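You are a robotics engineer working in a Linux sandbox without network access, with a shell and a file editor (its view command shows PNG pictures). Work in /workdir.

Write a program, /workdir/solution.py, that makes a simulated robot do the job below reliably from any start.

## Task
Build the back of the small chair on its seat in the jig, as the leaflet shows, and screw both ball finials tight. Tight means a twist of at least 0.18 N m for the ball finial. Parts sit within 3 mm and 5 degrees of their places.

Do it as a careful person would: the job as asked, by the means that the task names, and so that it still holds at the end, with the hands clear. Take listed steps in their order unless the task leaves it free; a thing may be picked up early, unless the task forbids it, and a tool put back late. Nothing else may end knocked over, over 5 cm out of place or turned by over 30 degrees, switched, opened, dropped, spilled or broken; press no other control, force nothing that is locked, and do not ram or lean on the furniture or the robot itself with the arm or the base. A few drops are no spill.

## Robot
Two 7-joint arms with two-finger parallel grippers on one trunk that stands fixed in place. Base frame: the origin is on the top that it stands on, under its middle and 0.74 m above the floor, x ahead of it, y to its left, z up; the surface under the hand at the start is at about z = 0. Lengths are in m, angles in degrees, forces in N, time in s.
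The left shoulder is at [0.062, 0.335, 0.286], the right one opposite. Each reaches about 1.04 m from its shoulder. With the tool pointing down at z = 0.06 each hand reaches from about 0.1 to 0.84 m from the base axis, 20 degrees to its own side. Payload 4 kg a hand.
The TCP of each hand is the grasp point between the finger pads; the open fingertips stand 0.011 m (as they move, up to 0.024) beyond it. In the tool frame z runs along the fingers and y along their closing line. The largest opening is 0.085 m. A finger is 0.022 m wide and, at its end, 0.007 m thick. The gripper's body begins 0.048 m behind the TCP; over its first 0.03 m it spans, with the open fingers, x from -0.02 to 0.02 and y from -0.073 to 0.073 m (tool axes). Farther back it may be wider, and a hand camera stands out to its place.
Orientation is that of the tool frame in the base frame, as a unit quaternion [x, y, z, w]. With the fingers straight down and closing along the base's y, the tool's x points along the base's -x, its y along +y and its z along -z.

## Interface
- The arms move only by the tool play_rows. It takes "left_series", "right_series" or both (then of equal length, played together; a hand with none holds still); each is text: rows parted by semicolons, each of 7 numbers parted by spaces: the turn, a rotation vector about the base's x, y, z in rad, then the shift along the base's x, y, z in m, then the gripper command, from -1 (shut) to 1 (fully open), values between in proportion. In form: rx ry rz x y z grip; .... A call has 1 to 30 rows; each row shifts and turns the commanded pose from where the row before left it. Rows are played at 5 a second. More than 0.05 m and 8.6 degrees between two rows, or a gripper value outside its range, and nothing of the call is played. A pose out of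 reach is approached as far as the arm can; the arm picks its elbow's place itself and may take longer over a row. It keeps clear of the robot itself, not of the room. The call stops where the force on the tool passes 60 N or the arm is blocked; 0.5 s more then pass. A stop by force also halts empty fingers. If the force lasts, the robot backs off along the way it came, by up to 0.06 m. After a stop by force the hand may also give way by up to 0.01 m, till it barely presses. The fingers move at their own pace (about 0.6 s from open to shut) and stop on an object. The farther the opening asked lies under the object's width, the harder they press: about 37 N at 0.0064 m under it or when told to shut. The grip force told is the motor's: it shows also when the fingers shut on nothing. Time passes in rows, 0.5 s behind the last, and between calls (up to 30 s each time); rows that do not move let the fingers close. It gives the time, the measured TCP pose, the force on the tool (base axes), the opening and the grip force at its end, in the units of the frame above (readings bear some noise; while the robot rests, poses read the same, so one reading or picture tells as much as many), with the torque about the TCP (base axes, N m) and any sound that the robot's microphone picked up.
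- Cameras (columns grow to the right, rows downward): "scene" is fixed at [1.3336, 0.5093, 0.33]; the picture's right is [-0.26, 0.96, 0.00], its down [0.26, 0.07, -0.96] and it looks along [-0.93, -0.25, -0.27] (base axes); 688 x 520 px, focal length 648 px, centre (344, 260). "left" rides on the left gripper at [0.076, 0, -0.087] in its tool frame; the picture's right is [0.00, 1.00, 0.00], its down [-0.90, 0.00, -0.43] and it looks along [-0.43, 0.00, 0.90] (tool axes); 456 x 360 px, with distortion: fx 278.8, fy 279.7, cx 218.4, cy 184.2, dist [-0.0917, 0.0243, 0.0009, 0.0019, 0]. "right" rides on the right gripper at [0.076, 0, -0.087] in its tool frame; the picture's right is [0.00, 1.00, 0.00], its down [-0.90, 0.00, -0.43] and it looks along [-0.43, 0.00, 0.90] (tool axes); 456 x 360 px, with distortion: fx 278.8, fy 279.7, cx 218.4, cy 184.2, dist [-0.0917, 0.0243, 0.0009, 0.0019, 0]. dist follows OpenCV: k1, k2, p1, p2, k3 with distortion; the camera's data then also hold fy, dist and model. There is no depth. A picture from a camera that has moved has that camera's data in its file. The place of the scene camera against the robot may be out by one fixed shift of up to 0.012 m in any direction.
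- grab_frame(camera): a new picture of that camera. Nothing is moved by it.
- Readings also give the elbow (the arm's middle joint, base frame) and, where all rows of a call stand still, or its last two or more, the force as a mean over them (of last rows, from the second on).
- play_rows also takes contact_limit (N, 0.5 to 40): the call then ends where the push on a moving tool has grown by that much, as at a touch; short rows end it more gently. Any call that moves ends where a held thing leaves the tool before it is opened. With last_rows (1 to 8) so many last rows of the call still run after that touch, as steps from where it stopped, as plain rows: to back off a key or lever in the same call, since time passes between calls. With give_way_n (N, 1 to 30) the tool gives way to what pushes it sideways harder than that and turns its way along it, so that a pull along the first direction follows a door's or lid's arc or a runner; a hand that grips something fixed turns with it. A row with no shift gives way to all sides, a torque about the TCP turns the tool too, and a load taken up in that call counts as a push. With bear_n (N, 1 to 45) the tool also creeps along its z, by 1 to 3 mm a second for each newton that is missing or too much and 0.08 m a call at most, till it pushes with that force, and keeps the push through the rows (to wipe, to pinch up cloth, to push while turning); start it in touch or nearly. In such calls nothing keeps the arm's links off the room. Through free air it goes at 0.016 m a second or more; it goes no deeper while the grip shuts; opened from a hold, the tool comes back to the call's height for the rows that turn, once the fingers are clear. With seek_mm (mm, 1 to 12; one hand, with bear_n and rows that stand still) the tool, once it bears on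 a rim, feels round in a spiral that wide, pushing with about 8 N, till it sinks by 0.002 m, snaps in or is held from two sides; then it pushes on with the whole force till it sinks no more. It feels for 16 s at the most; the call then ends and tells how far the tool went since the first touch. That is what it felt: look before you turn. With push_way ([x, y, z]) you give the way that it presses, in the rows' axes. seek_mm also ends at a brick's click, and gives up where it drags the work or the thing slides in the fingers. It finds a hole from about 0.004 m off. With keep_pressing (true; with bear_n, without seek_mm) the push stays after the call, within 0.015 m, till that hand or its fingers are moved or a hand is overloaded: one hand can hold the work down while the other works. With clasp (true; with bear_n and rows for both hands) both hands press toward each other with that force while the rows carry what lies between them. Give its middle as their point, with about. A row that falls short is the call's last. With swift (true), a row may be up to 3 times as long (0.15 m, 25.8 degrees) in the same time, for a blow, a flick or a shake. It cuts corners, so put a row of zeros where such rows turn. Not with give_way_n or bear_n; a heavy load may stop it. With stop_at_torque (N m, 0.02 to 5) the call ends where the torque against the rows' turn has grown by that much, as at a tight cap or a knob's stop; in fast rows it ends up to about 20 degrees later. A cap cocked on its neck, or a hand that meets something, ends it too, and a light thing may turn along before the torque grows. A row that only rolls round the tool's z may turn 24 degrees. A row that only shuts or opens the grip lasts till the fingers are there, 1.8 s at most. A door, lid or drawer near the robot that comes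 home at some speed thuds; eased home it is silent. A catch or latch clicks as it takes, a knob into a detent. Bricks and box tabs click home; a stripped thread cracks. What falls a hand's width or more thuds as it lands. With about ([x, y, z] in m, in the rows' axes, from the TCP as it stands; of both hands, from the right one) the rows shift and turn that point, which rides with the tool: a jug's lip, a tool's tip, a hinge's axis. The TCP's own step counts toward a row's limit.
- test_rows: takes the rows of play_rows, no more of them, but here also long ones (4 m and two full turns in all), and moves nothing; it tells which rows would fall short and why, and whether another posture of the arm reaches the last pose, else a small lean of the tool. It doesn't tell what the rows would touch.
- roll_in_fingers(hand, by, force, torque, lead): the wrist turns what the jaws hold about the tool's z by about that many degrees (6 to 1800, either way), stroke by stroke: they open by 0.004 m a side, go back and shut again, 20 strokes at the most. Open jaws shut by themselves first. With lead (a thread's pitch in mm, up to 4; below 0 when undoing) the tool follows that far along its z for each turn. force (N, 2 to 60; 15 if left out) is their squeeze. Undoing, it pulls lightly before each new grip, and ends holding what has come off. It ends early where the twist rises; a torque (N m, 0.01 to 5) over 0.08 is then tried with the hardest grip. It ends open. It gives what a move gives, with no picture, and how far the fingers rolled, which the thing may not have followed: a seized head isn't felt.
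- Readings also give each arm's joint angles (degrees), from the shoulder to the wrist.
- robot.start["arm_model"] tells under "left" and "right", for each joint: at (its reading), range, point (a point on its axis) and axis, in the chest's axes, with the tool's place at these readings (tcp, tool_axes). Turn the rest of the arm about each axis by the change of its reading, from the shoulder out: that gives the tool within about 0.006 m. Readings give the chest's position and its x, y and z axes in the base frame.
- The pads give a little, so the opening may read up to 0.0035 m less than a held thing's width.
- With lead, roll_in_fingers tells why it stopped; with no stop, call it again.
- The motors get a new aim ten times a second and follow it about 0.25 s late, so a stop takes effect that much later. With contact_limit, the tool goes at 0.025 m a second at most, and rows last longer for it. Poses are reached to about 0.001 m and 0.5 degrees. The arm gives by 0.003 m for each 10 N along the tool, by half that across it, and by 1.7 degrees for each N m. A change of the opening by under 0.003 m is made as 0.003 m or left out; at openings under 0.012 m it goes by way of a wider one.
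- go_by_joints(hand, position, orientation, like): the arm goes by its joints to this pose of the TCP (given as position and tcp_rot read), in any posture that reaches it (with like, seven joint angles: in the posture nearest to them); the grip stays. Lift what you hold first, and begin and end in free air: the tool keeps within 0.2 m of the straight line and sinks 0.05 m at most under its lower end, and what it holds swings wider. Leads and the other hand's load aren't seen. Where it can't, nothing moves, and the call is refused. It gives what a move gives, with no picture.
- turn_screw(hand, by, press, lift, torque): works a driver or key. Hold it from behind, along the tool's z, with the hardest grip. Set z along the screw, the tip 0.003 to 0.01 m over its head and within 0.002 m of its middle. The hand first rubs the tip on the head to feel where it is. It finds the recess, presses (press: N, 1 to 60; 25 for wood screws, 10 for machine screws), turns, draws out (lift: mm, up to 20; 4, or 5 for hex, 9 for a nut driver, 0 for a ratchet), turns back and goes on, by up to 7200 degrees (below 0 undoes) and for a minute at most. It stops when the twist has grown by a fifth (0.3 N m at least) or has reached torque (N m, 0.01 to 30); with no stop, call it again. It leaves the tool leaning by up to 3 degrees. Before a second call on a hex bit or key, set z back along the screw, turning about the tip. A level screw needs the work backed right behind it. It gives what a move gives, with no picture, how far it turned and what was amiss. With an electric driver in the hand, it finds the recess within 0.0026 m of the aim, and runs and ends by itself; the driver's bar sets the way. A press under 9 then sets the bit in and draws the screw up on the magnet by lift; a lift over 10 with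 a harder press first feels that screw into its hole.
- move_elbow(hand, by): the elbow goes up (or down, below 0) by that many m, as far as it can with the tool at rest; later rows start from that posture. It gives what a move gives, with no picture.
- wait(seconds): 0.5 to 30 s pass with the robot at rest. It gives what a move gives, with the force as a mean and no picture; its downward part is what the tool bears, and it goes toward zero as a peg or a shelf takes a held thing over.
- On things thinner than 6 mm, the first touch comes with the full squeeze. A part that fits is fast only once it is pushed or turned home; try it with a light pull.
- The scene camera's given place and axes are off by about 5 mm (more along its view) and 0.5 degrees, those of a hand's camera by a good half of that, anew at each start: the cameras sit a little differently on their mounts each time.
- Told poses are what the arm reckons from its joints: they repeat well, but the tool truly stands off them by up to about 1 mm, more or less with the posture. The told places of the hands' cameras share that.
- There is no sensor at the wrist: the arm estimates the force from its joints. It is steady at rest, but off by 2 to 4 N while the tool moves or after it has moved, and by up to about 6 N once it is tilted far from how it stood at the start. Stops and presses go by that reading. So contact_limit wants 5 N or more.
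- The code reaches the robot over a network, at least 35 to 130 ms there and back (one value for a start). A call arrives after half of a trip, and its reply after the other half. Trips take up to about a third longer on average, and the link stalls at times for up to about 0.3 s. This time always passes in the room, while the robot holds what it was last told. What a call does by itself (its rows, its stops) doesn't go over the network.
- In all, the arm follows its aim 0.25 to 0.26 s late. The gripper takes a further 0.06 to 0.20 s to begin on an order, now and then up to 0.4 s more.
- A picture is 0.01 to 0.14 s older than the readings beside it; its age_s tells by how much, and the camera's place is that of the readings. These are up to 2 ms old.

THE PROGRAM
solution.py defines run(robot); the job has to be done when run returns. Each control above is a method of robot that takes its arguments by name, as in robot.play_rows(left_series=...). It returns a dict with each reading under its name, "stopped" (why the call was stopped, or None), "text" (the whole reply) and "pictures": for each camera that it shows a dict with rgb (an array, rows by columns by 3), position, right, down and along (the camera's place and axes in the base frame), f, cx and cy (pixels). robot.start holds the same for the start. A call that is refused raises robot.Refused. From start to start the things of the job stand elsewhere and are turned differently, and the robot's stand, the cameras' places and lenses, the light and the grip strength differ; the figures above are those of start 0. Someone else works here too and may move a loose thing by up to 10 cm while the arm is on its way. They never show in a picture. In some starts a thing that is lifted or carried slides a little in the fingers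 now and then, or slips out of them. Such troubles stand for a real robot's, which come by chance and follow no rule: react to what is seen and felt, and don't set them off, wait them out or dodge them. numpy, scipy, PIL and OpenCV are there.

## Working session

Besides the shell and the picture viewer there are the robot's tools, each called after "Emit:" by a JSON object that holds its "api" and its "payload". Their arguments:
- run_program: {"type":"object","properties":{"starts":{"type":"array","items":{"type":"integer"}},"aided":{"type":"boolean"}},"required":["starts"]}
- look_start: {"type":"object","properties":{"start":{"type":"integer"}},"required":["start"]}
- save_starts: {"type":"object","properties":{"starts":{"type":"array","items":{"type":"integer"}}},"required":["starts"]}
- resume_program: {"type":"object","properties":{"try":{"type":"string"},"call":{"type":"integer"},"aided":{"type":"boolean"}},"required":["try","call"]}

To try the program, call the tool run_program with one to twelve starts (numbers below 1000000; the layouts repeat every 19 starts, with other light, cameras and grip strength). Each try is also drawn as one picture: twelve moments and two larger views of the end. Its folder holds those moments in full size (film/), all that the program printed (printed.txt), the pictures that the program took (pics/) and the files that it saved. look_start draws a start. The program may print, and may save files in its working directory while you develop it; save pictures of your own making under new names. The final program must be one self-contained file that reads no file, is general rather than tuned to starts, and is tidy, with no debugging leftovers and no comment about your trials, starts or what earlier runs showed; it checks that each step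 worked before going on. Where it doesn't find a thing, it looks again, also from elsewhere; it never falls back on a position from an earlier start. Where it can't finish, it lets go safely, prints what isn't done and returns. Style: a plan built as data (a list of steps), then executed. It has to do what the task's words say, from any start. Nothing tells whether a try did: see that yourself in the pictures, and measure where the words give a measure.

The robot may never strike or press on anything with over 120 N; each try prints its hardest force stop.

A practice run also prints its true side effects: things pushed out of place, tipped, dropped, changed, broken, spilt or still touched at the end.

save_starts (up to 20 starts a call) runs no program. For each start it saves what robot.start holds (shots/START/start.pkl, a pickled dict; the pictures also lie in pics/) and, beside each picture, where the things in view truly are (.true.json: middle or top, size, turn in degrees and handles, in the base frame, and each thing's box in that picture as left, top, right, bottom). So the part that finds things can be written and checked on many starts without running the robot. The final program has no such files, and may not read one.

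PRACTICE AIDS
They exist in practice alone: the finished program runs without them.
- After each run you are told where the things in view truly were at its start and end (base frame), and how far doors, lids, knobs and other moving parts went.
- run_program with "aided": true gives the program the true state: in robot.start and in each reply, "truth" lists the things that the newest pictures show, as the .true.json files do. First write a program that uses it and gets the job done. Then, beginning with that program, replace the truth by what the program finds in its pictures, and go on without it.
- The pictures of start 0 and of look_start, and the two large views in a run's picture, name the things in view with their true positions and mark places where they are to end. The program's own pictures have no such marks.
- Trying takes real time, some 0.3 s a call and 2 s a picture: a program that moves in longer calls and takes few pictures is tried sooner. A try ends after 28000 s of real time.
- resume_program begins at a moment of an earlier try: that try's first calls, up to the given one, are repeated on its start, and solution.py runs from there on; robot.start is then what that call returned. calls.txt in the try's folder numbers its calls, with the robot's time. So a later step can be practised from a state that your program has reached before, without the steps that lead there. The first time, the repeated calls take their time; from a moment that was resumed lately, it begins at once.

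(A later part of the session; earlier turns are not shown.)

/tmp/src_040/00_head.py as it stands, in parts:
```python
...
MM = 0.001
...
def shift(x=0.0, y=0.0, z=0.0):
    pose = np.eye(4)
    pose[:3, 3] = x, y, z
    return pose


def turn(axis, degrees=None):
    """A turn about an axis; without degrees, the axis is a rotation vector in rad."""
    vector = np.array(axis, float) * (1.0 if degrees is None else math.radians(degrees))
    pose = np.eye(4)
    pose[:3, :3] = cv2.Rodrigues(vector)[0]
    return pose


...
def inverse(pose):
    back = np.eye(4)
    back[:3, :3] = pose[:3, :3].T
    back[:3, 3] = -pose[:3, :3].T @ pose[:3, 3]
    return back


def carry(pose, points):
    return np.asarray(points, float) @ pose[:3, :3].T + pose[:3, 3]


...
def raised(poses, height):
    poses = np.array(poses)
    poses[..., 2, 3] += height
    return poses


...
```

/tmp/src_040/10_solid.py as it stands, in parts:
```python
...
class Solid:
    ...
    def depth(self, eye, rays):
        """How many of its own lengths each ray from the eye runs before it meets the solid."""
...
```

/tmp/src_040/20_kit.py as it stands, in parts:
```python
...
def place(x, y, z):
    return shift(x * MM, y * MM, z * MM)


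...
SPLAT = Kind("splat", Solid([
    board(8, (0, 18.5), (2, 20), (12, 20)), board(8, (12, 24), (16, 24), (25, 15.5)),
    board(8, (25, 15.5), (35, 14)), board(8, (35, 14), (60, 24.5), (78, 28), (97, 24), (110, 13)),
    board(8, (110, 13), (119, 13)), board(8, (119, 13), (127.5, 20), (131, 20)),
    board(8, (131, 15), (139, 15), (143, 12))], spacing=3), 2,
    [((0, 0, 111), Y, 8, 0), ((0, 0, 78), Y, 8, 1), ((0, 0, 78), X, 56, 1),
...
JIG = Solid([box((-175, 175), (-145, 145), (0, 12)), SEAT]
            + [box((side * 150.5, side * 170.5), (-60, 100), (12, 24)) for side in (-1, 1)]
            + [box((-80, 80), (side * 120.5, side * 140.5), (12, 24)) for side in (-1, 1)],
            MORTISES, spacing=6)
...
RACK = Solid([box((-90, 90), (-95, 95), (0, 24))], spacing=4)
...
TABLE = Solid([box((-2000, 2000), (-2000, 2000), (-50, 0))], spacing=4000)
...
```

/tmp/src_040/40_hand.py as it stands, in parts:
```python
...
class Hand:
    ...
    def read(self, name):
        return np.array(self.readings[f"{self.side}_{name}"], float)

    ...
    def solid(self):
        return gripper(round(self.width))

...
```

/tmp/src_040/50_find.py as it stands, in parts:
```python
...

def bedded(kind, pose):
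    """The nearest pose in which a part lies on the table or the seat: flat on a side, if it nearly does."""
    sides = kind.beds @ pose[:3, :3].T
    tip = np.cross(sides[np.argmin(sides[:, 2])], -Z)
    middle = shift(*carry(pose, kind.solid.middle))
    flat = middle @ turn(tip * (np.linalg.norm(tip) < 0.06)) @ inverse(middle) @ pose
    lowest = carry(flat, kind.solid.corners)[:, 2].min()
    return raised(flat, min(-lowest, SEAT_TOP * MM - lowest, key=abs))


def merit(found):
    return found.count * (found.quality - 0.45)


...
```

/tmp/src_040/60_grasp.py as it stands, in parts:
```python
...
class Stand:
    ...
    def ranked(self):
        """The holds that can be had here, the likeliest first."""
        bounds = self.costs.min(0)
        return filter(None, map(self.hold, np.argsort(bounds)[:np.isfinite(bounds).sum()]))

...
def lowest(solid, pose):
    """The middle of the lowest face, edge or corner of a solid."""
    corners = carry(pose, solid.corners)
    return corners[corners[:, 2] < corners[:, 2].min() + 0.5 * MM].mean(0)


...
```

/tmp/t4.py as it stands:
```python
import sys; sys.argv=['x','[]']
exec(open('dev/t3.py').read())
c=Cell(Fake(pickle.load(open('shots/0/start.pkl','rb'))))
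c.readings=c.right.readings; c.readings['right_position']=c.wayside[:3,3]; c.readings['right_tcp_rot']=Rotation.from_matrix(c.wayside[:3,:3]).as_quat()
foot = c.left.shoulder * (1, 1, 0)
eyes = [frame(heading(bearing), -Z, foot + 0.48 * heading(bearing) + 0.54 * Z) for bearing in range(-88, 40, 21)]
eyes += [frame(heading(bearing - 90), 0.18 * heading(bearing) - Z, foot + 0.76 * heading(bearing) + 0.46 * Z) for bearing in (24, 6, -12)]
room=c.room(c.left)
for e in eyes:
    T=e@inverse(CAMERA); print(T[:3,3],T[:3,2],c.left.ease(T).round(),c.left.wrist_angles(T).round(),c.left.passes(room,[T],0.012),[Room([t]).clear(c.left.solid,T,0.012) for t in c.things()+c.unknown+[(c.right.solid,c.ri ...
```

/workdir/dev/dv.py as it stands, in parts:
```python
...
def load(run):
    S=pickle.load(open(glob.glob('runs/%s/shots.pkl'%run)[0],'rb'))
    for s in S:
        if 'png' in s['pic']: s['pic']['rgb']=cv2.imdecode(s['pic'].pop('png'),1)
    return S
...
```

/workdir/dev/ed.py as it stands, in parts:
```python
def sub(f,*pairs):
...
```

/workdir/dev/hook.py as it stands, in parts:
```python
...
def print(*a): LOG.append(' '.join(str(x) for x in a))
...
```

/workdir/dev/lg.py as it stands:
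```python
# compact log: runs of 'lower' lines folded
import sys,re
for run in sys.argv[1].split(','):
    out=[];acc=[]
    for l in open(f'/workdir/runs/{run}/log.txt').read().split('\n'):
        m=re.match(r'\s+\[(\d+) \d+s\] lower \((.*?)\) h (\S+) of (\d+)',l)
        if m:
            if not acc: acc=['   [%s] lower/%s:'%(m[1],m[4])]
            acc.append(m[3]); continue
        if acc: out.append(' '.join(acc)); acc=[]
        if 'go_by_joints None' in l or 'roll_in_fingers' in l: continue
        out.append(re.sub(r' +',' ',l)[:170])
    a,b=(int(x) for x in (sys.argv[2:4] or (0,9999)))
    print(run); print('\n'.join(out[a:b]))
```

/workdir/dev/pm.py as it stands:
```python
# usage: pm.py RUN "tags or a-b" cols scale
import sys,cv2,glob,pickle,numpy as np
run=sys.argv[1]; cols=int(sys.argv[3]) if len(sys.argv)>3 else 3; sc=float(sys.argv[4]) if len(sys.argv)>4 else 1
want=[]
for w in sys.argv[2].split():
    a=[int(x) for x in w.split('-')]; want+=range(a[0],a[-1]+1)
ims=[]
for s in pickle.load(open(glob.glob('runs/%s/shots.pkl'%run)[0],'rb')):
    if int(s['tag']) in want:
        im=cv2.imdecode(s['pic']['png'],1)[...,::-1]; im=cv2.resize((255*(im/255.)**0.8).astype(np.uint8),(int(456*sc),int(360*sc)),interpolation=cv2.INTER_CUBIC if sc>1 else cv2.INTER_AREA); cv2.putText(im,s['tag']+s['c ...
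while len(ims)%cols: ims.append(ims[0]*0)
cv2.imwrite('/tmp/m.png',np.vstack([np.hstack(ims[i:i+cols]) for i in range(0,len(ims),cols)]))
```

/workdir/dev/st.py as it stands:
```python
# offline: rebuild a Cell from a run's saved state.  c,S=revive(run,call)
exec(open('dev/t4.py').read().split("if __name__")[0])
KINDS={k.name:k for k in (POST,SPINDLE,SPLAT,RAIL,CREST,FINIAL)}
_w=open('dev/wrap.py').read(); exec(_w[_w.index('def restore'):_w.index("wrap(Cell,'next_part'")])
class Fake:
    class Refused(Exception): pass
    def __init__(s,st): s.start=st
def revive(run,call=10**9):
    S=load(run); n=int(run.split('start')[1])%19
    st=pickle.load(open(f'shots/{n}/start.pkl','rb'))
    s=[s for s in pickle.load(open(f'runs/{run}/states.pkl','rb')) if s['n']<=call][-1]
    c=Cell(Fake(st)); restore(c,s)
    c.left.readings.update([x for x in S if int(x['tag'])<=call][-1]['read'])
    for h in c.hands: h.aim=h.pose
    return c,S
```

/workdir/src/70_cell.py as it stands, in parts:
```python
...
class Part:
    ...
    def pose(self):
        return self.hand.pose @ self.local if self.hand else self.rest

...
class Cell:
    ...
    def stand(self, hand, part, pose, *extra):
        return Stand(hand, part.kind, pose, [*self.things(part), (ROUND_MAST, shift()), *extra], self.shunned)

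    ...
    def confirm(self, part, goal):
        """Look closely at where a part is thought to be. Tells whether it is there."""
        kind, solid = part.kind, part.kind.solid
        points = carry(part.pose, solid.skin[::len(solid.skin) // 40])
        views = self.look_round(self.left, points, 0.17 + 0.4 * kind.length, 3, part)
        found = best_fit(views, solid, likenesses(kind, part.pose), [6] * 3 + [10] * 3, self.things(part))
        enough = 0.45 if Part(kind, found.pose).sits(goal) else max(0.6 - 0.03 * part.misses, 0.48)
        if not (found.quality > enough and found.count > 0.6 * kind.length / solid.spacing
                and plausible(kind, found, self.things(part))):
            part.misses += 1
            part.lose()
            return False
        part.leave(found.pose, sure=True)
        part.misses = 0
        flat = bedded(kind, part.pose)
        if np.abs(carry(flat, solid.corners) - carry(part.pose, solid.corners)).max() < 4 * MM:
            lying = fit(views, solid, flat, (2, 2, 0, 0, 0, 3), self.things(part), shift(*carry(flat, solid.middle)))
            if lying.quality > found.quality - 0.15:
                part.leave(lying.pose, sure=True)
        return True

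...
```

Emit:
{"api": "run_program", "payload": {"starts": [150,151,152,153,154,155,156,157,158,159,160,161]}}

```text
start 150: the program ran to its end; ended at 1541 s after 806 calls; force stops 0; side effects: none; picture: runs/040_start150/film.png
truly, at the start (base frame, m): chair post middle [0.085, -0.085, 0.123], turned 45.0 degrees; chair post middle [0.134, -0.035, 0.123], turned 45.0 degrees; lower back rail middle [0.654, 0.347, 0.01], turned 126.0 degrees; turned spindle middle [0.109, -0.153, 0.084], turned 45.0 degrees; turned spindle middle [0.14, -0.122, 0.084], turned 45.0 degrees; turned spindle middle [0.171, -0.091, 0.084], turned 45.0 degrees; turned spindle middle [0.202, -0.059, 0.084], turned 45.0 degrees; vase splat middle [0.205, -0.156, 0.084], turned 45.0 degrees; arched crest rail middle [0.573, 0.289, 0.023], turned 143.0 degrees; ball finial middle [0.467, 0.297, 0.013], turned 52.0 degrees; ball finial middle [0.404, 0.361, 0.013], turned -94.0 degrees; leaflet middle [0.4, 0.615, 0.133], turned 43.0 degrees; small chair seat middle [0.396, 0.099, 0.025], turned 45.0 degrees
truly, at the end (base frame, m): chair post middle [0.241, 0.078, 0.136], turned 43.0 degrees; chair post middle [0.417, 0.255, 0.136], turned 43.0 degrees; lower back rail middle [0.329, 0.166, 0.081], turned 45.0 degrees; turned spindle middle [0.267, 0.104, 0.151], turned 60.0 degrees; turned spindle middle [0.292, 0.13, 0.151], turned 45.0 degrees; turned spindle middle [0.366, 0.203, 0.151], turned 45.0 degrees; turned spindle middle [0.391, 0.229, 0.151], turned 60.0 degrees; vase splat middle [0.329, 0.167, 0.151], turned 45.0 degrees; arched crest rail middle [0.329, 0.166, 0.235], turned -135.0 degrees; ball finial middle [0.417, 0.255,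 0.261], turned 45.0 degrees; ball finial middle [0.241, 0.078, 0.261], turned -32.0 degrees; small chair seat middle [0.396, 0.099, 0.025], turned 45.0 degrees
lower rail: the lower rail is no longer where it was

start 151: the program ran to its end; ended at 1257 s after 577 calls; force stops 0; side effects: none; picture: runs/040_start151/film.png
truly, at the start (base frame, m): chair post middle [0.12, -0.05, 0.123], turned 45.0 degrees; chair post middle [0.17, 0.0, 0.123], turned 45.0 degrees; lower back rail middle [0.599, 0.274, 0.01], turned 136.0 degrees; turned spindle middle [0.144, -0.117, 0.084], turned 45.0 degrees; turned spindle middle [0.175, -0.086, 0.084], turned 45.0 degrees; turned spindle middle [0.206, -0.055, 0.084], turned 45.0 degrees; turned spindle middle [0.238, -0.024, 0.084], turned 45.0 degrees; vase splat middle [0.24, -0.12, 0.084], turned 45.0 degrees; arched crest rail middle [0.636, 0.385, 0.023], turned -29.0 degrees; ball finial middle [0.84, 0.348, 0.013], turned -103.0 degrees; ball finial middle [0.774, 0.441, 0.013], turned -102.0 degrees; small chair seat middle [0.431, 0.134, 0.025], turned 45.0 degrees; leaflet middle [0.395, 0.605, 0.133], turned 38.0 degrees
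truly, at the end (base frame, m): chair post middle [0.276, 0.113, 0.136], turned 43.0 degrees; chair post middle [0.453, 0.29, 0.136], turned 43.0 degrees; lower back rail middle [0.364, 0.201, 0.081], turned -135.0 degrees; turned spindle middle [0.302, 0.139, 0.151], turned 90.0 degrees; turned spindle middle [0.327, 0.165, 0.151], turned 45.0 degrees; turned spindle middle [0.401, 0.238, 0.151], turned 60.0 degrees; turned spindle middle [0.426, 0.263, 0.151], turned 75.0 degrees; vase splat middle [0.364, 0.201, 0.151], turned 45.0 degrees; arched crest rail middle [0.364, 0.201, 0.235], turned 45.0 degrees; ball finial middle [0.276, 0.113, 0.261], turned -46.0 degrees; ball finial middle [0.453, 0.29, 0.261], turned 136.0 degrees; small chair seat middle [0.431, 0.134, 0.025], turned 45.0 degrees

start 152: the program ran to its end; ended at 1331 s after 688 calls; force stops 0; side effects: none; picture: runs/040_start152/film.png
truly, at the start (base frame, m): chair post middle [0.12, -0.05, 0.123], turned 45.0 degrees; chair post middle [0.17, 0.0, 0.123], turned 45.0 degrees; lower back rail middle [0.611, 0.271, 0.01], turned -44.0 degrees; turned spindle middle [0.144, -0.117, 0.084], turned 45.0 degrees; turned spindle middle [0.175, -0.086, 0.084], turned 45.0 degrees; turned spindle middle [0.206, -0.055, 0.084], turned 45.0 degrees; turned spindle middle [0.238, -0.024, 0.084], turned 45.0 degrees; vase splat middle [0.24, -0.12, 0.084], turned 45.0 degrees; arched crest rail middle [0.699, 0.371, 0.023], turned -67.0 degrees; ball finial middle [0.853, 0.418, 0.013], turned -98.0 degrees; ball finial middle [0.391, 0.351, 0.013], turned 32.0 degrees; leaflet middle [0.41, 0.599, 0.133], turned 39.0 degrees; small chair seat middle [0.431, 0.134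, 0.025], turned 45.0 degrees
truly, at the end (base frame, m): chair post middle [0.276, 0.113, 0.136], turned 44.0 degrees; chair post middle [0.452, 0.29, 0.136], turned 44.0 degrees; lower back rail middle [0.364, 0.202, 0.081], turned 45.0 degrees; turned spindle middle [0.302, 0.139, 0.151], turned 14.0 degrees; turned spindle middle [0.327, 0.165, 0.151], turned 44.0 degrees; turned spindle middle [0.401, 0.239, 0.151], turned 30.0 degrees; turned spindle middle [0.426, 0.264, 0.151], turned 15.0 degrees; vase splat middle [0.364, 0.202, 0.151], turned 45.0 degrees; arched crest rail middle [0.364, 0.202, 0.235], turned -135.0 degrees; ball finial middle [0.276, 0.113, 0.261], turned -33.0 degrees; ball finial middle [0.452, 0.29, 0.261], turned -9.0 degrees; small chair seat middle [0.431, 0.134, 0.025], turned 45.0 degrees

start 153: the program ran to its end; ended at 1332 s after 656 calls; force stops 0; side effects: none; picture: runs/040_start153/film.png
truly, at the start (base frame, m): chair post middle [0.12, -0.05, 0.123], turned 45.0 degrees; chair post middle [0.17, 0.0, 0.123], turned 45.0 degrees; lower back rail middle [0.599, 0.276, 0.01], turned 137.0 degrees; turned spindle middle [0.144, -0.117, 0.084], turned 45.0 degrees; turned spindle middle [0.175, -0.086, 0.084], turned 45.0 degrees; turned spindle middle [0.206, -0.055, 0.084], turned 45.0 degrees; turned spindle middle [0.238, -0.024, 0.084], turned 45.0 degrees; vase splat middle [0.24, -0.12, 0.084], turned 45.0 degrees; arched crest rail middle [0.649, 0.338, 0.023], turned 129.0 degrees; ball finial middle [0.812, 0.437, 0.013], turned 10.0 degrees; ball finial middle [0.624, 0.458, 0.013], turned 114.0 degrees; leaflet middle [0.324, 0.582, 0.133], turned 45.0 degrees; small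 chair seat middle [0.431, 0.134, 0.025], turned 45.0 degrees
truly, at the end (base frame, m): chair post middle [0.276, 0.113, 0.136], turned 43.0 degrees; chair post middle [0.453, 0.29, 0.136], turned 44.0 degrees; lower back rail middle [0.364, 0.202, 0.081], turned -135.0 degrees; turned spindle middle [0.302, 0.139, 0.151], turned 34.0 degrees; turned spindle middle [0.327, 0.165, 0.151], turned 39.0 degrees; turned spindle middle [0.401, 0.238, 0.151], turned 44.0 degrees; turned spindle middle [0.426, 0.264, 0.151], turned 44.0 degrees; vase splat middle [0.364, 0.202, 0.151], turned 45.0 degrees; arched crest rail middle [0.364, 0.201, 0.235], turned 45.0 degrees; ball finial middle [0.276, 0.113, 0.261], turned -43.0 degrees; ball finial middle [0.453, 0.29, 0.261], turned 122.0 degrees; small chair seat middle [0.431, 0.134, 0.025], turned 45.0 degrees
lower rail: the lower rail is no longer where it was

start 154: the program ran to its end; ended at 1309 s after 672 calls; force stops 0; side effects: none; picture: runs/040_start154/film.png
truly, at the start (base frame, m): chair post middle [0.12, -0.05, 0.123], turned 45.0 degrees; chair post middle [0.17, 0.0, 0.123], turned 45.0 degrees; lower back rail middle [0.609, 0.279, 0.01], turned 137.0 degrees; turned spindle middle [0.144, -0.117, 0.084], turned 45.0 degrees; turned spindle middle [0.175, -0.086, 0.084], turned 45.0 degrees; turned spindle middle [0.206, -0.055, 0.084], turned 45.0 degrees; turned spindle middle [0.238, -0.024, 0.084], turned 45.0 degrees; vase splat middle [0.24, -0.12, 0.084], turned 45.0 degrees; arched crest rail middle [0.63, 0.374, 0.023], turned -38.0 degrees; ball finial middle [0.719, 0.418, 0.013], turned 37.0 degrees; ball finial middle [0.664, 0.483, 0.013],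 turned -148.0 degrees; leaflet middle [0.414, 0.607, 0.133], turned 55.0 degrees; small chair seat middle [0.431, 0.134, 0.025], turned 45.0 degrees
truly, at the end (base frame, m): chair post middle [0.276, 0.113, 0.136], turned 44.0 degrees; chair post middle [0.452, 0.29, 0.136], turned 44.0 degrees; lower back rail middle [0.364, 0.202, 0.081], turned -135.0 degrees; turned spindle middle [0.302, 0.139, 0.151], turned 50.0 degrees; turned spindle middle [0.327, 0.165, 0.151], turned 48.0 degrees; turned spindle middle [0.401, 0.238, 0.151], turned 45.0 degrees; turned spindle middle [0.426, 0.264, 0.151], turned 46.0 degrees; vase splat middle [0.364, 0.202, 0.151], turned 45.0 degrees; arched crest rail middle [0.364, 0.201, 0.235], turned 45.0 degrees; ball finial middle [0.276, 0.113, 0.261], turned -42.0 degrees; ball finial middle [0.452, 0.29, 0.261], turned 140.0 degrees; small chair seat middle [0.431, 0.134, 0.025], turned 45.0 degrees

start 155: the program ran to its end; ended at 1277 s after 592 calls; force stops 0; side effects: none; picture: runs/040_start155/film.png
truly, at the start (base frame, m): chair post middle [0.12, -0.05, 0.123], turned 45.0 degrees; chair post middle [0.17, 0.0, 0.123], turned 45.0 degrees; lower back rail middle [0.601, 0.3, 0.01], turned 132.0 degrees; turned spindle middle [0.144, -0.117, 0.084], turned 45.0 degrees; turned spindle middle [0.175, -0.086, 0.084], turned 45.0 degrees; turned spindle middle [0.206, -0.055, 0.084], turned 45.0 degrees; turned spindle middle [0.238, -0.024, 0.084], turned 45.0 degrees; vase splat middle [0.24, -0.12, 0.084], turned 45.0 degrees; arched crest rail middle [0.664, 0.336, 0.023], turned 139.0 degrees; ball finial middle [0.64, 0.457, 0.013], turned 57.0 degrees; ball finial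 middle [0.829, 0.41, 0.013], turned -98.0 degrees; leaflet middle [0.39, 0.497, 0.133], turned 48.0 degrees; small chair seat middle [0.431, 0.134, 0.025], turned 45.0 degrees
truly, at the end (base frame, m): chair post middle [0.276, 0.113, 0.136], turned 43.0 degrees; chair post middle [0.453, 0.29, 0.136], turned 44.0 degrees; lower back rail middle [0.364, 0.202, 0.081], turned 45.0 degrees; turned spindle middle [0.302, 0.14, 0.151], turned 60.0 degrees; turned spindle middle [0.327, 0.165, 0.151], turned 45.0 degrees; turned spindle middle [0.401, 0.238, 0.151], turned 45.0 degrees; turned spindle middle [0.426, 0.264, 0.151], turned 60.0 degrees; vase splat middle [0.364, 0.202, 0.151], turned 45.0 degrees; arched crest rail middle [0.364, 0.202, 0.235], turned -135.0 degrees; ball finial middle [0.452, 0.29, 0.261], turned 25.0 degrees; ball finial middle [0.276, 0.113, 0.261], turned -28.0 degrees; small chair seat middle [0.431, 0.134, 0.025], turned 45.0 degrees

start 156: the program ran to its end; ended at 2272 s after 1466 calls; force stops 0; side effects: none; picture: runs/040_start156/film.png
truly, at the start (base frame, m): chair post middle [0.12, -0.05, 0.123], turned 45.0 degrees; chair post middle [0.17, 0.0, 0.123], turned 45.0 degrees; lower back rail middle [0.564, 0.385, 0.01], turned 151.0 degrees; turned spindle middle [0.144, -0.117, 0.084], turned 45.0 degrees; turned spindle middle [0.175, -0.086, 0.084], turned 45.0 degrees; turned spindle middle [0.206, -0.055, 0.084], turned 45.0 degrees; turned spindle middle [0.238, -0.024, 0.084], turned 45.0 degrees; vase splat middle [0.24, -0.12, 0.084], turned 45.0 degrees; arched crest rail middle [0.823, 0.374, 0.023], turned -137.0 degrees; ball finial middle [0.694, 0.41, 0.013],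 turned 139.0 degrees; ball finial middle [0.547, 0.555, 0.013], turned -29.0 degrees; leaflet middle [0.347, 0.597, 0.133], turned 47.0 degrees; small chair seat middle [0.431, 0.134, 0.025], turned 45.0 degrees
truly, at the end (base frame, m): chair post middle [0.276, 0.113, 0.136], turned 45.0 degrees; chair post middle [0.452, 0.29, 0.136], turned 45.0 degrees; lower back rail middle [0.364, 0.201, 0.081], turned -135.0 degrees; turned spindle middle [0.302, 0.139, 0.151], turned 45.0 degrees; turned spindle middle [0.328, 0.164, 0.151], turned 45.0 degrees; turned spindle middle [0.401, 0.238, 0.151], turned 45.0 degrees; turned spindle middle [0.426, 0.264, 0.151], turned 45.0 degrees; vase splat middle [0.205, -0.046, 0.028], turned 47.0 degrees; arched crest rail middle [0.823, 0.374, 0.023], turned -137.0 degrees; ball finial middle [0.694, 0.41, 0.013], turned 139.0 degrees; ball finial middle [0.547, 0.555, 0.013], turned -29.0 degrees; small chair seat middle [0.431, 0.134, 0.025], turned 45.0 degrees
 the splat slipped out of the fingers | splat: there is no way to grasp the splat | splat: there is no way to grasp the splat | splat: there is no way to grasp the splat | splat: there is no way to grasp the splat | splat: there is no way to grasp the splat | splat: there is no way to grasp the splat | splat: there is no way to grasp the splat | splat: there is no way to grasp the splat | splat: there is no way to grasp the splat | splat: there is no way to grasp the splat | splat: there is no way to grasp the splat | not done: splat, crest rail, first finial, second finial, look the back over

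start 157: the program ran to its end; ended at 1274 s after 598 calls; force stops 0; side effects: none; picture: runs/040_start157/film.png
truly, at the start (base frame, m): chair post middle [0.049, -0.12, 0.123], turned 45.0 degrees; chair post middle [0.099, -0.071, 0.123], turned 45.0 degrees; lower back rail middle [0.514, 0.211, 0.01], turned 136.0 degrees; turned spindle middle [0.073, -0.188, 0.084], turned 45.0 degrees; turned spindle middle [0.105, -0.157, 0.084], turned 45.0 degrees; turned spindle middle [0.136, -0.126, 0.084], turned 45.0 degrees; turned spindle middle [0.167, -0.095, 0.084], turned 45.0 degrees; vase splat middle [0.17, -0.191, 0.084], turned 45.0 degrees; arched crest rail middle [0.566, 0.251, 0.023], turned 139.0 degrees; ball finial middle [0.63, 0.368, 0.013], turned -116.0 degrees; ball finial middle [0.606, 0.303, 0.013], turned 65.0 degrees; small chair seat middle [0.361, 0.064, 0.025], turned 45.0 degrees; leaflet middle [0.381, 0.546, 0.133], turned 57.0 degrees
truly, at the end (base frame, m): chair post middle [0.205, 0.043, 0.136], turned 43.0 degrees; chair post middle [0.382, 0.22, 0.136], turned 43.0 degrees; lower back rail middle [0.294, 0.131, 0.081], turned -135.0 degrees; turned spindle middle [0.232, 0.069, 0.151], turned 54.0 degrees; turned spindle middle [0.257, 0.095, 0.151], turned 45.0 degrees; turned spindle middle [0.331, 0.168, 0.151], turned 64.0 degrees; turned spindle middle [0.356, 0.194, 0.151], turned 46.0 degrees; vase splat middle [0.294, 0.132, 0.151], turned 45.0 degrees; arched crest rail middle [0.294, 0.131, 0.235], turned -135.0 degrees; ball finial middle [0.206, 0.043, 0.261], turned -61.0 degrees; ball finial middle [0.382, 0.22, 0.261], turned -10.0 degrees; small chair seat middle [0.361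, 0.064, 0.025], turned 45.0 degrees

start 158: the program ran to its end; ended at 1351 s after 676 calls; force stops 0; side effects: none; picture: runs/040_start158/film.png
truly, at the start (base frame, m): chair post middle [0.12, -0.05, 0.123], turned 45.0 degrees; chair post middle [0.17, 0.0, 0.123], turned 45.0 degrees; lower back rail middle [0.583, 0.301, 0.01], turned -39.0 degrees; turned spindle middle [0.144, -0.117, 0.084], turned 45.0 degrees; turned spindle middle [0.175, -0.086, 0.084], turned 45.0 degrees; turned spindle middle [0.206, -0.055, 0.084], turned 45.0 degrees; turned spindle middle [0.238, -0.024, 0.084], turned 45.0 degrees; vase splat middle [0.24, -0.12, 0.084], turned 45.0 degrees; arched crest rail middle [0.757, 0.534, 0.023], turned 96.0 degrees; ball finial middle [0.755, 0.326, 0.013], turned -62.0 degrees; ball finial middle [0.615, 0.385, 0.013], turned -18.0 degrees; small chair seat middle [0.431, 0.134, 0.025], turned 45.0 degrees; leaflet middle [0.486, 0.645, 0.133], turned 47.0 degrees
truly, at the end (base frame, m): chair post middle [0.276, 0.113, 0.136], turned 43.0 degrees; chair post middle [0.453, 0.29, 0.136], turned 43.0 degrees; lower back rail middle [0.365, 0.201, 0.081], turned 45.0 degrees; turned spindle middle [0.302, 0.14, 0.151], turned 88.0 degrees; turned spindle middle [0.328, 0.165, 0.151], turned 45.0 degrees; turned spindle middle [0.401, 0.238, 0.151], turned 60.0 degrees; turned spindle middle [0.427, 0.263, 0.151], turned 74.0 degrees; vase splat middle [0.364, 0.201, 0.151], turned 45.0 degrees; arched crest rail middle [0.365, 0.201, 0.235], turned 45.0 degrees; ball finial middle [0.277, 0.113, 0.261], turned -35.0 degrees; ball finial middle [0.453, 0.29, 0.261], turned -2.0 degrees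; small chair seat middle [0.432, 0.134, 0.025], turned 45.0 degrees
lower rail: the lower rail slipped out of the fingers

start 159: the program ran to its end; ended at 1242 s after 608 calls; force stops 0; side effects: none; picture: runs/040_start159/film.png
truly, at the start (base frame, m): chair post middle [0.049, -0.12, 0.123], turned 45.0 degrees; chair post middle [0.099, -0.071, 0.123], turned 45.0 degrees; lower back rail middle [0.533, 0.237, 0.01], turned 128.0 degrees; turned spindle middle [0.073, -0.188, 0.084], turned 45.0 degrees; turned spindle middle [0.105, -0.157, 0.084], turned 45.0 degrees; turned spindle middle [0.136, -0.126, 0.084], turned 45.0 degrees; turned spindle middle [0.167, -0.095, 0.084], turned 45.0 degrees; vase splat middle [0.17, -0.191, 0.084], turned 45.0 degrees; arched crest rail middle [0.576, 0.285, 0.023], turned 136.0 degrees; ball finial middle [0.57, 0.453, 0.013], turned 56.0 degrees; ball finial middle [0.612, 0.391, 0.013], turned -113.0 degrees; leaflet middle [0.424, 0.539, 0.133], turned 46.0 degrees; small chair seat middle [0.361, 0.064, 0.025], turned 45.0 degrees
truly, at the end (base frame, m): chair post middle [0.205, 0.042, 0.136], turned 43.0 degrees; chair post middle [0.381, 0.219, 0.136], turned 44.0 degrees; lower back rail middle [0.294, 0.131, 0.081], turned 45.0 degrees; turned spindle middle [0.231, 0.069, 0.151], turned 72.0 degrees; turned spindle middle [0.257, 0.094, 0.151], turned 45.0 degrees; turned spindle middle [0.331, 0.168, 0.151], turned 30.0 degrees; turned spindle middle [0.356, 0.193, 0.151], turned 15.0 degrees; vase splat middle [0.294, 0.131, 0.151], turned 45.0 degrees; arched crest rail middle [0.293, 0.131, 0.235], turned -135.0 degrees; ball finial middle [0.205, 0.042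, 0.261], turned 62.0 degrees; ball finial middle [0.381, 0.22, 0.261], turned 122.0 degrees; small chair seat middle [0.361, 0.064, 0.025], turned 45.0 degrees
fourth spindle: the fingers met something over the spindle

start 160: the program ran to its end; ended at 1141 s after 552 calls; force stops 0; side effects: none; picture: runs/040_start160/film.png
truly, at the start (base frame, m): chair post middle [0.12, -0.05, 0.123], turned 45.0 degrees; chair post middle [0.17, 0.0, 0.123], turned 45.0 degrees; lower back rail middle [0.625, 0.277, 0.01], turned -33.0 degrees; turned spindle middle [0.144, -0.117, 0.084], turned 45.0 degrees; turned spindle middle [0.175, -0.086, 0.084], turned 45.0 degrees; turned spindle middle [0.206, -0.055, 0.084], turned 45.0 degrees; turned spindle middle [0.238, -0.024, 0.084], turned 45.0 degrees; vase splat middle [0.24, -0.12, 0.084], turned 45.0 degrees; arched crest rail middle [0.646, 0.397, 0.023], turned 131.0 degrees; ball finial middle [0.644, 0.518, 0.013], turned -59.0 degrees; ball finial middle [0.776, 0.441, 0.013], turned -72.0 degrees; leaflet middle [0.362, 0.521, 0.133], turned 44.0 degrees; small chair seat middle [0.431, 0.134, 0.025], turned 45.0 degrees
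truly, at the end (base frame, m): chair post middle [0.276, 0.113, 0.136], turned 43.0 degrees; chair post middle [0.453, 0.29, 0.136], turned 43.0 degrees; lower back rail middle [0.364, 0.202, 0.081], turned 45.0 degrees; turned spindle middle [0.302, 0.14, 0.151], turned 32.0 degrees; turned spindle middle [0.327, 0.165, 0.151], turned 46.0 degrees; turned spindle middle [0.401, 0.239, 0.151], turned 35.0 degrees; turned spindle middle [0.427, 0.264, 0.151], turned 45.0 degrees; vase splat middle [0.364, 0.202, 0.151], turned 45.0 degrees; arched crest rail middle [0.364, 0.202, 0.235], turned 45.0 degrees; ball finial middle [0.453, 0.29, 0.261], turned -3.0 degrees; ball finial middle [0.276, 0.113, 0.261], turned -29.0 degrees; small chair seat middle [0.431, 0.134, 0.025], turned 45.0 degrees

start 161: the program ran to its end; ended at 1199 s after 563 calls; force stops 0; side effects: none; picture: runs/040_start161/film.png
truly, at the start (base frame, m): chair post middle [0.049, -0.12, 0.123], turned 45.0 degrees; chair post middle [0.099, -0.071, 0.123], turned 45.0 degrees; lower back rail middle [0.498, 0.256, 0.01], turned 134.0 degrees; turned spindle middle [0.073, -0.188, 0.084], turned 45.0 degrees; turned spindle middle [0.105, -0.157, 0.084], turned 45.0 degrees; turned spindle middle [0.136, -0.126, 0.084], turned 45.0 degrees; turned spindle middle [0.167, -0.095, 0.084], turned 45.0 degrees; vase splat middle [0.17, -0.191, 0.084], turned 45.0 degrees; arched crest rail middle [0.715, 0.328, 0.023], turned -158.0 degrees; ball finial middle [0.581, 0.351, 0.013], turned 143.0 degrees; ball finial middle [0.514, 0.45, 0.013], turned -177.0 degrees; leaflet middle [0.323, 0.537, 0.133], turned 47.0 degrees; small chair seat middle [0.361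, 0.064, 0.025], turned 45.0 degrees
truly, at the end (base frame, m): chair post middle [0.205, 0.042, 0.136], turned 43.0 degrees; chair post middle [0.382, 0.219, 0.136], turned 44.0 degrees; lower back rail middle [0.294, 0.131, 0.081], turned 45.0 degrees; turned spindle middle [0.231, 0.069, 0.151], turned -30.0 degrees; turned spindle middle [0.257, 0.094, 0.151], turned 45.0 degrees; turned spindle middle [0.33, 0.167, 0.151], turned 30.0 degrees; turned spindle middle [0.356, 0.193, 0.151], turned 15.0 degrees; vase splat middle [0.294, 0.13, 0.151], turned 45.0 degrees; arched crest rail middle [0.293, 0.131, 0.235], turned -135.0 degrees; ball finial middle [0.382, 0.219, 0.261], turned 118.0 degrees; ball finial middle [0.205, 0.042, 0.261], turned 57.0 degrees; small chair seat middle [0.361, 0.064, 0.025], turned 45.0 degrees
```

```bash
cd /workdir; python3 dev/lg.py 040_start156 | tail -n +28 | head -50; python3 dev/lg.py 040_start159 | grep -B3 -A8 "met something"
```

```text
 [198 328s] picked spindle tilt 0 cost 0.0 open 34 width 11.5
 [206 337s] watch q0.70 n254 seen [-0.5 -0.9 -0.3] 0.9 
   [210] lower/12: 14.2 0.0
 [220 359s] inspect q0.76 n261 off [ 0.7 -0.5 0.2] 
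done: first spindle
 [231 374s] picked spindle tilt 0 cost 0.0 open 34 width 11.5
 [239 383s] watch q0.68 n254 seen [-0.7 -1.2 1. ] 0.4 
   [243] lower/12: 11.9 -0.0
 [251 404s] inspect q0.74 n261 off [ 0.4 -0.5 0.1] 
done: second spindle
 [263 422s] picked spindle tilt 0 cost 0.0 open 34 width 11.5
 [271 431s] watch q0.77 n237 seen [-0.4 -0.6 0.6] 0.8 
   [275] lower/12: 12.2 -0.0
 [283 451s] inspect q0.83 n262 off [0.2 0.1 0.1] 
done: third spindle
 [299 472s] picked spindle tilt 0 cost 0.0 open 34 width 11.5
 [307 481s] watch q0.71 n237 seen [-0.3 -0.5 0.6] 0.6 
   [311] lower/12: 12.4 -0.2
 [319 501s] inspect q0.80 n246 off [0.8 0.4 0.2] 
done: fourth spindle
 [329 517s] picked splat tilt 0 cost 0.0 open 30 width 8.1
 [331] STOP stopped in row 6 (left hand): the held thing left the tool; the commanded pose is now the measured one
 [332 520s] follow failed 8 goal [ 0.29 -0.04 0.19] [-0. -0. -1.] miss [-12.9 -19.6 3.9] 0.1 q [ 68. 31. -0. 91. -0. 57. -113.] [ 61. 25. 1. 96. -0. 59. -105.] min ease 4
splat: the splat slipped out of the fingers
 [354 549s] search splat [('0.84', 567)]
 [366 561s] confirm splat True q0.80 n383 
 [391 620s] confirm splat False q0.33 n216 
 [407 635s] search splat [('0.85', 556), ('0.85', 553)]
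 [419 647s] confirm splat True q0.74 n367 
 [441 702s] confirm splat False q0.24 n223 
 [460 723s] search splat [('0.84', 558), ('0.84', 558)]
 [474 738s] confirm splat True q0.77 n407 
 [503 807s] confirm splat False q0.29 n255 
 [519 825s] search splat [('0.86', 559), ('0.75', 574)]
 [534 844s] confirm splat True q0.76 n408 
splat: there is no way to grasp the splat
 [548 859s] confirm splat True q0.75 n372 
splat: there is no way to grasp the splat
 [567 882s] search splat [('0.83', 579), ('0.83', 576)]
 [581 899s] confirm splat True q0.73 n388 
 [596] move_elbow None : [[1.0, 0.0, 0.0], [0.0, 1.0, 0.0], [0.0, 0.0, 1.0]]
 [605 931s] confirm splat False q0.36 n391 
 [624 957s] search splat [('0.85', 549), ('0.73', 490)]
 [632] move_elbow None : [[1.0, 0.0, 0.0], [0.0, 1.0, 0.0], [0.0, 0.0, 1.0]]
 [644 985s] confirm splat True q0.82 n407 
 [677 1063s] confirm splat False q0.30 n219 
 [698 1093s] search splat [('0.85', 558), ('0.85', 556)]
 [706] move_elbow None : [[1.0, 0.0, 0.0], [0.0, 1.0, 0.0], [0.0, 0.0, 1.0]]
 [712] move_elbow None : [[1.0, 0.0, 0.0], [0.0, 1.0, 0.0], [0.0, 0.0, 1.0]]
 [713 1111s] confirm splat True q0.72 n388 
   [273] lower/12: 11.9 0.1
 [283 438s] inspect q0.83 n261 off [ 0.4 -0.6 0.2] 
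done: third spindle
fourth spindle: the fingers met something over the spindle
 [309] move_elbow None : [[1.0, 0.0, 0.0], [0.0, 1.0, 0.0], [0.0, 0.0, 1.0]]
 [311 471s] confirm spindle True q0.83 n368 
 [323 488s] picked spindle tilt 0 cost 0.0 open 34 width 11.5
 [334 501s] watch q0.76 n239 seen [-0.3 -0.2 -0.6] 0.1 
   [338] lower/12: 12.3 -0.0
 [347 522s] inspect q0.78 n244 off [ 0.6 -0.9 0.3] 
done: fourth spindle
 [358 540s] picked splat tilt 0 cost 0.0 open 30 width 8.0
```

View /workdir/runs/040_start156/film.png

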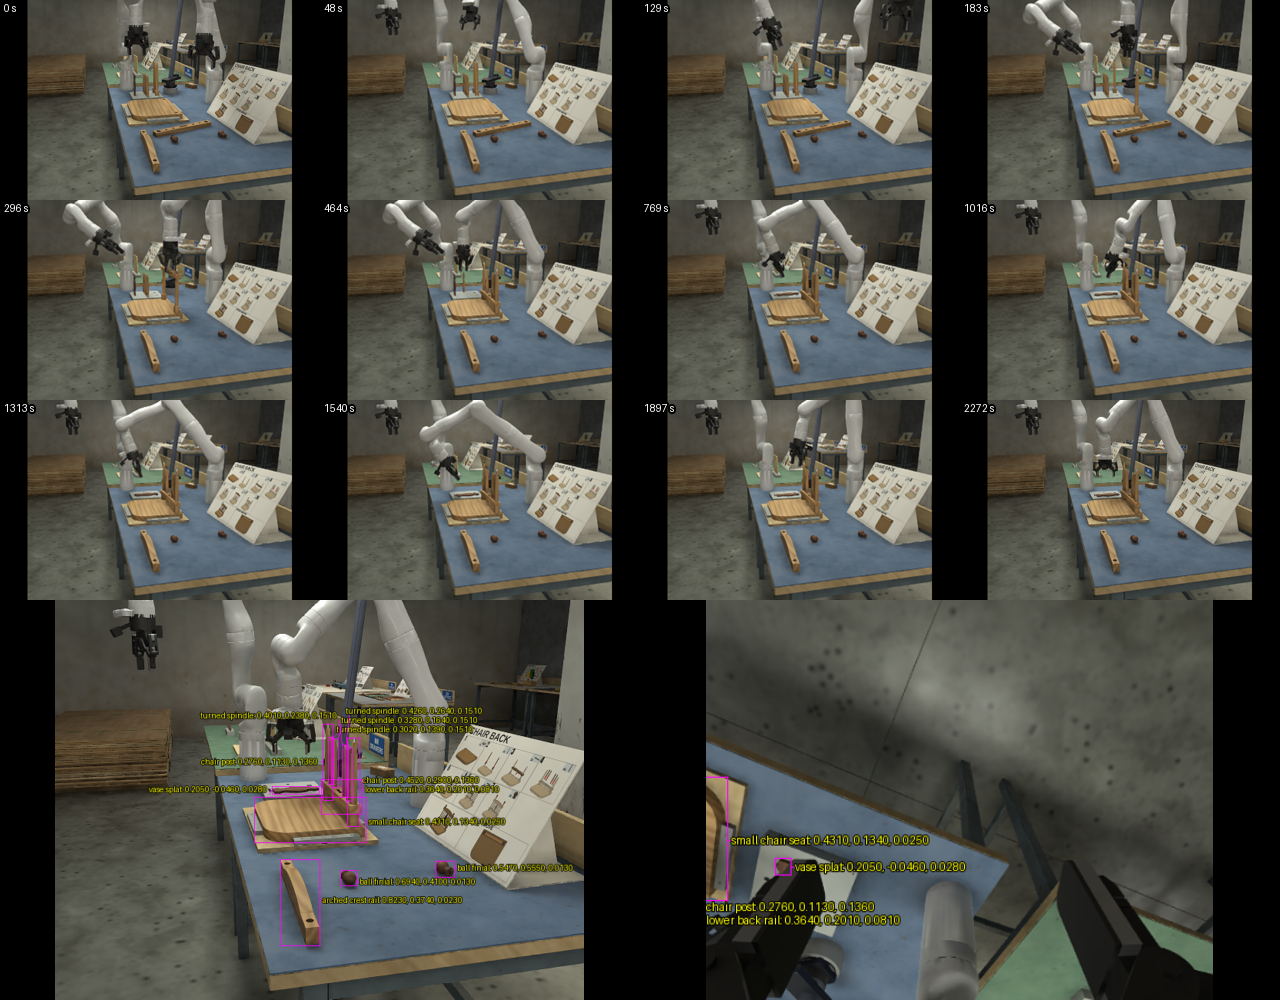

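```bash
cd /workdir; cat > /tmp/a.py <<'E'
import sys; sys.argv=['x']
exec(open('dev/st.py').read())
ST=pickle.load(open('runs/040_start156/states.pkl','rb'))
for s in ST[7:]:
    p=[p for p in s['parts'] if p[0]=='splat'][0]; P=inverse(s['jig'])@p[1]
    print(s['n'],(carry(P,SPLAT.solid.middle)*1000).round(1),P[:3,2].round(2),P[:3,1].round(2),'low %.1f'%(carry(P,SPLAT.solid.corners)[:,2].min()*1000),p[2:])
c,S=revive('040_start156',540); p=[p for p in c.parts if p.kind is SPLAT][0]; p.lost_at=None
goal=c.jig@place(0,95,79)
for h in c.hands:
    s=c.stand(h,p,p.pose); H=list(itertools.islice(s.ranked(),400)); print(h.side,'lead',s.lead,'finite',np.isfinite(s.costs).sum(),'holds',len(H),[(h.grasp.width,round(h.cost,1)) for h in H[:5]])
print('rack',(inverse(c.jig)@c.rack)[:3,3])
E
OMP_NUM_THREADS=1 python3 /tmp/a.py; sed -n 366,392p runs/040_start156/calls.txt; python3 dev/pm.py 040_start156 "355-392" 3 1
```

```text
319 [-314.9  -44.9   83.5] [0. 0. 1.] [ 0.  1. -0.] low 12.0 (True, None, False)
334 [-314.9  -44.9   83.5] [0. 0. 1.] [ 0.  1. -0.] low 12.0 (False, array([ 0.28, -0.06,  0.15]), False)
534 [-309.8   36.    27. ] [-0.09  1.   -0.  ] [-0.09 -0.01  1.  ] low 20.4 (False, None, False)
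548 [-309.6   35.7   27.2] [-0.09  1.   -0.01] [-0.08  0.    1.  ] low 20.9 (False, array([ 0.19, -0.06,  0.03]), False)
782 [-300.8   29.3   27.1] [-0.07  1.   -0.01] [-0.09 -0.01 -1.  ] low 20.6 (False, array([ 0.2 , -0.06,  0.03]), False)
871 [-301.4   30.3   26.7] [-0.07  1.   -0.01] [ 0.09 -0.   -1.  ] low 20.3 (False, array([ 0.2 , -0.06,  0.03]), False)
924 [-293.6   34.5   26.4] [-0.08  1.   -0.01] [ 0.04 -0.01 -1.  ] low 20.8 (False, array([ 0.2 , -0.05,  0.03]), False)
1006 [-292.4   33.4   27.5] [-0.07  1.   -0.01] [0.12 0.02 0.99] low 19.9 (False, array([ 0.2 , -0.05,  0.03]), False)
1110 [-293.5   33.2   26.8] [-0.08  1.   -0.01] [ 0.07 -0.   -1.  ] low 20.7 (False, array([ 0.2 , -0.05,  0.03]), False)
1142 [-292.5   33.2   26.4] [-0.08  1.   -0.01] [-0.05 -0.01 -1.  ] low 20.8 (False, array([ 0.2 , -0.05,  0.03]), False)
1233 [-287.6   33.5   26.4] [-0.04  1.   -0.01] [-0.07 -0.01 -1.  ] low 20.4 (False, array([ 0.2 , -0.05,  0.03]), False)
1267 [-288.    33.9   27.8] [-0.04  1.   -0.01] [-0.1  -0.01 -0.99] low 20.9 (False, array([ 0.2 , -0.05,  0.03]), False)
left lead 0.004 finite 804 holds 0 []
right lead 0.004 finite 642 holds 0 []
rack [-0.31  0.03 -0.  ]
366 561.4 s grab_frame
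367 591.8 s play_rows
368 592.0 s test_rows
369 593.7 s play_rows
370 595.6 s play_rows
371 597.4 s play_rows
372 599.0 s play_rows
373 600.5 s play_rows
374 601.3 s play_rows
375 602.1 s play_rows
376 605.1 s play_rows
377 606.5 s play_rows
378 607.7 s play_rows
379 609.1 s play_rows
380 609.3 s test_rows
381 610.5 s play_rows
382 610.6 s grab_frame
383 610.8 s test_rows
384 612.7 s play_rows
385 614.3 s play_rows
386 615.9 s play_rows
387 615.9 s grab_frame
388 616.2 s test_rows
389 617.9 s play_rows
390 619.7 s play_rows
391 619.8 s grab_frame
392 620.4 s test_rows
```

View /tmp/m.png

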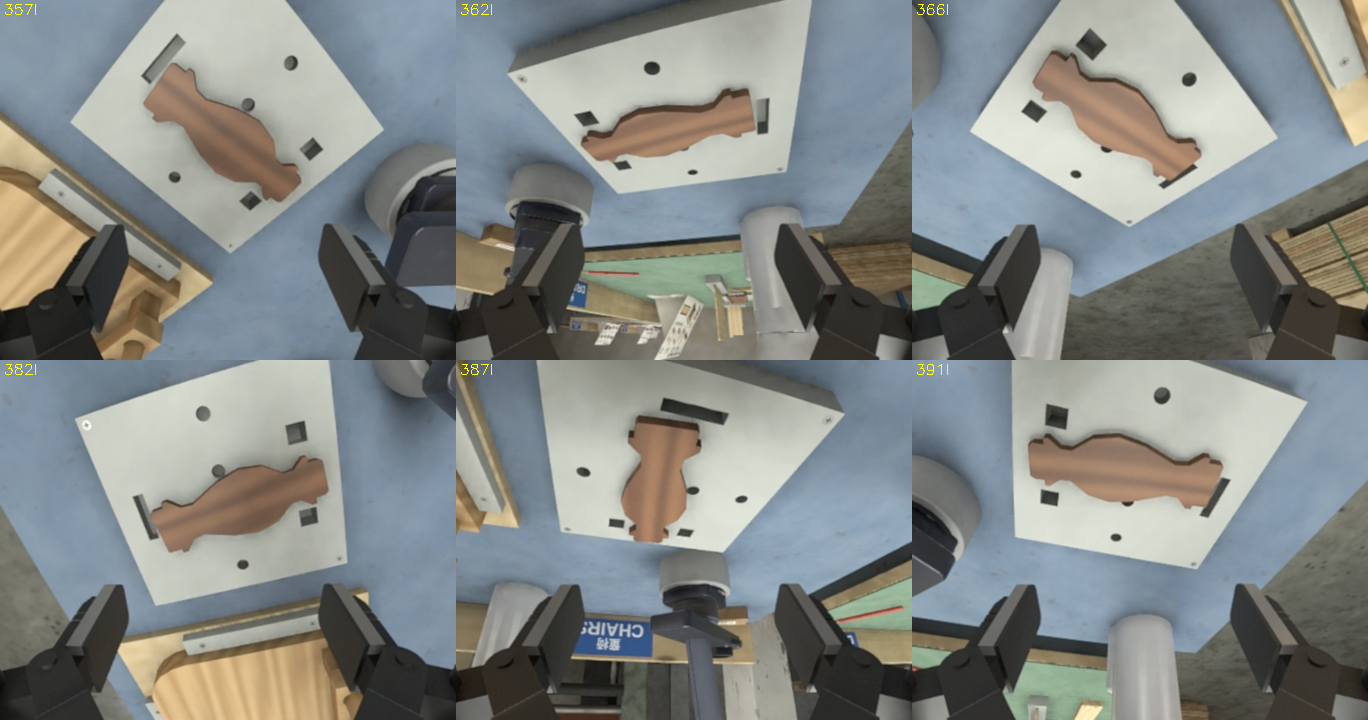

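```bash
cd /workdir; python3 - <<'E'
exec(open('dev/ed.py').read())
sub('src/50_find.py',
(('def bedded','def merit'),'''def bedded(kind, pose, grounds):
    """The nearest pose in which a part lies on a ground that is under it: flat on a side, if it nearly does."""
    sides = kind.beds @ pose[:3, :3].T
    tip = np.cross(sides[np.argmin(sides[:, 2])], -Z)
    middle = shift(*carry(pose, kind.solid.middle))
    flat = middle @ turn(tip) @ inverse(middle) @ pose
    if np.abs(carry(flat - pose, kind.solid.corners)[:, 2]).max() > 4.5 * MM:
        flat = pose
    sky = middle[:3, 3] + 10 * Z
    rays = carry(flat, kind.solid.skin) - sky
    depths = np.min([solid.depth(carry(inverse(at), sky), rays @ at[:3, :3]) for solid, at in grounds], axis=0)
    return raised(flat, min(sky[2] + depths * rays[:, 2] - lowest(kind.solid, flat)[2], key=abs))


'''))
sub('src/70_cell.py',
('''        flat = bedded(kind, part.pose)
        if np.abs(carry(flat, solid.corners) - carry(part.pose, solid.corners)).max() < 4 * MM:
''','''        flat = bedded(kind, part.pose, [(TABLE, shift()), (JIG, self.jig), (RACK, self.rack)])
        if abs(carry(flat - part.pose, solid.middle)[2]) < 4 * MM:
'''))
E
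sed -n 288,300p runs/040_start159/calls.txt; cat dev/b0.py; ls cbench | wc -l; ls cbench | cut -d_ -f1 | sort | uniq -c
```

```text
288 444.7 s play_rows
289 445.4 s play_rows
290 446.4 s play_rows
291 447.8 s play_rows
292 449.2 s play_rows
293 449.3 s test_rows
294 451.2 s play_rows
295 453.4 s play_rows
296 453.6 s test_rows
297 455.7 s play_rows
298 457.1 s play_rows
299 457.1 s grab_frame
300 457.3 s test_rows
exec(open('dev/st.py').read())
def case(f):
    b=pickle.load(open(f,'rb')); n=int(b['run'].split('start')[1])%19
    c=Cell(Fake(pickle.load(open(f'shots/{n}/start.pkl','rb')))); restore(c,b['state'])
    c.parts=[Part(KINDS[k],p,True) for k,p in b['known']]
    for s in b['shots']: s['pic']['rgb']=cv2.imdecode(s['pic'].pop('png'),1)
    c.left.readings.update(b['shots'][-1]['read'])
    b['views']=[mkview(s,c.left.mount) for s in b['shots']]; b['c']=c; b['kind']=KINDS[b['kind']]
    return b
def J(c,p): return (carry(inverse(c.jig),p)*1000).round().astype(int).tolist()
533
     35 crest
    209 finial
     62 lower
     52 post
     95 spindle
     80 splat
```

```bash
cd /workdir; grep -l cbench dev/*.py; python3 - <<'E'
import pickle,glob
b=pickle.load(open(sorted(glob.glob('cbench/splat*'))[0],'rb')); print({k:(v if k not in('shots','state','known') else '...') for k,v in b.items()})
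E
cat dev/fp.py | head -30
```

```text
dev/c1.py
dev/cb.py
{'run': '029_start16', 'n': 1841, 'kind': 'splat', 'shots': '...', 'state': '...', 'known': '...', 'loose': [{'name': 'vase splat', 'centre': [0.238, -0.023, 0.036], 'size': [0.056, 0.008, 0.143], 'yaw': -55.0, 'tilt': 96, 'foot_top_z': [0.023, 0.048]}], 'old': 'splat False q0.35 n311 err[ 45.1 169.1   9.2] tilt96/99'}
# finial placements: watch result and pecks
import sys,re,glob
for f in sorted(sum([glob.glob(f'/workdir/runs/{r}*/log.txt') for r in sys.argv[2:]],[])):
    L=open(f).read().split('\n'); kind=None; cur=None
    for l in L:
        m=re.search(r'picked (.*?) tilt (\d+) cost (\S+) open \d+ width (\S+)',l)
        if m: kind=m[1]; pk=m.groups()[1:]
        if kind!=sys.argv[1]: continue
        if 'watch' in l: cur=[f.split('/')[-2][-8:],re.sub(r' +',' ',l.strip()),pk,[]]
        m=re.search(r'lower \((.*?)\) h (\S+) of',l)
        if m and cur: cur[3].append((m[1],m[2]))
        elif cur and cur[3] and ('inspect' in l or 'confirm' in l or 'watch' in l):
            print(cur[0],cur[1],'t%s'%cur[2][0],'rim',cur[3][0][1],'n',len(cur[3])-1,'at',cur[3][-1]); cur=None
```

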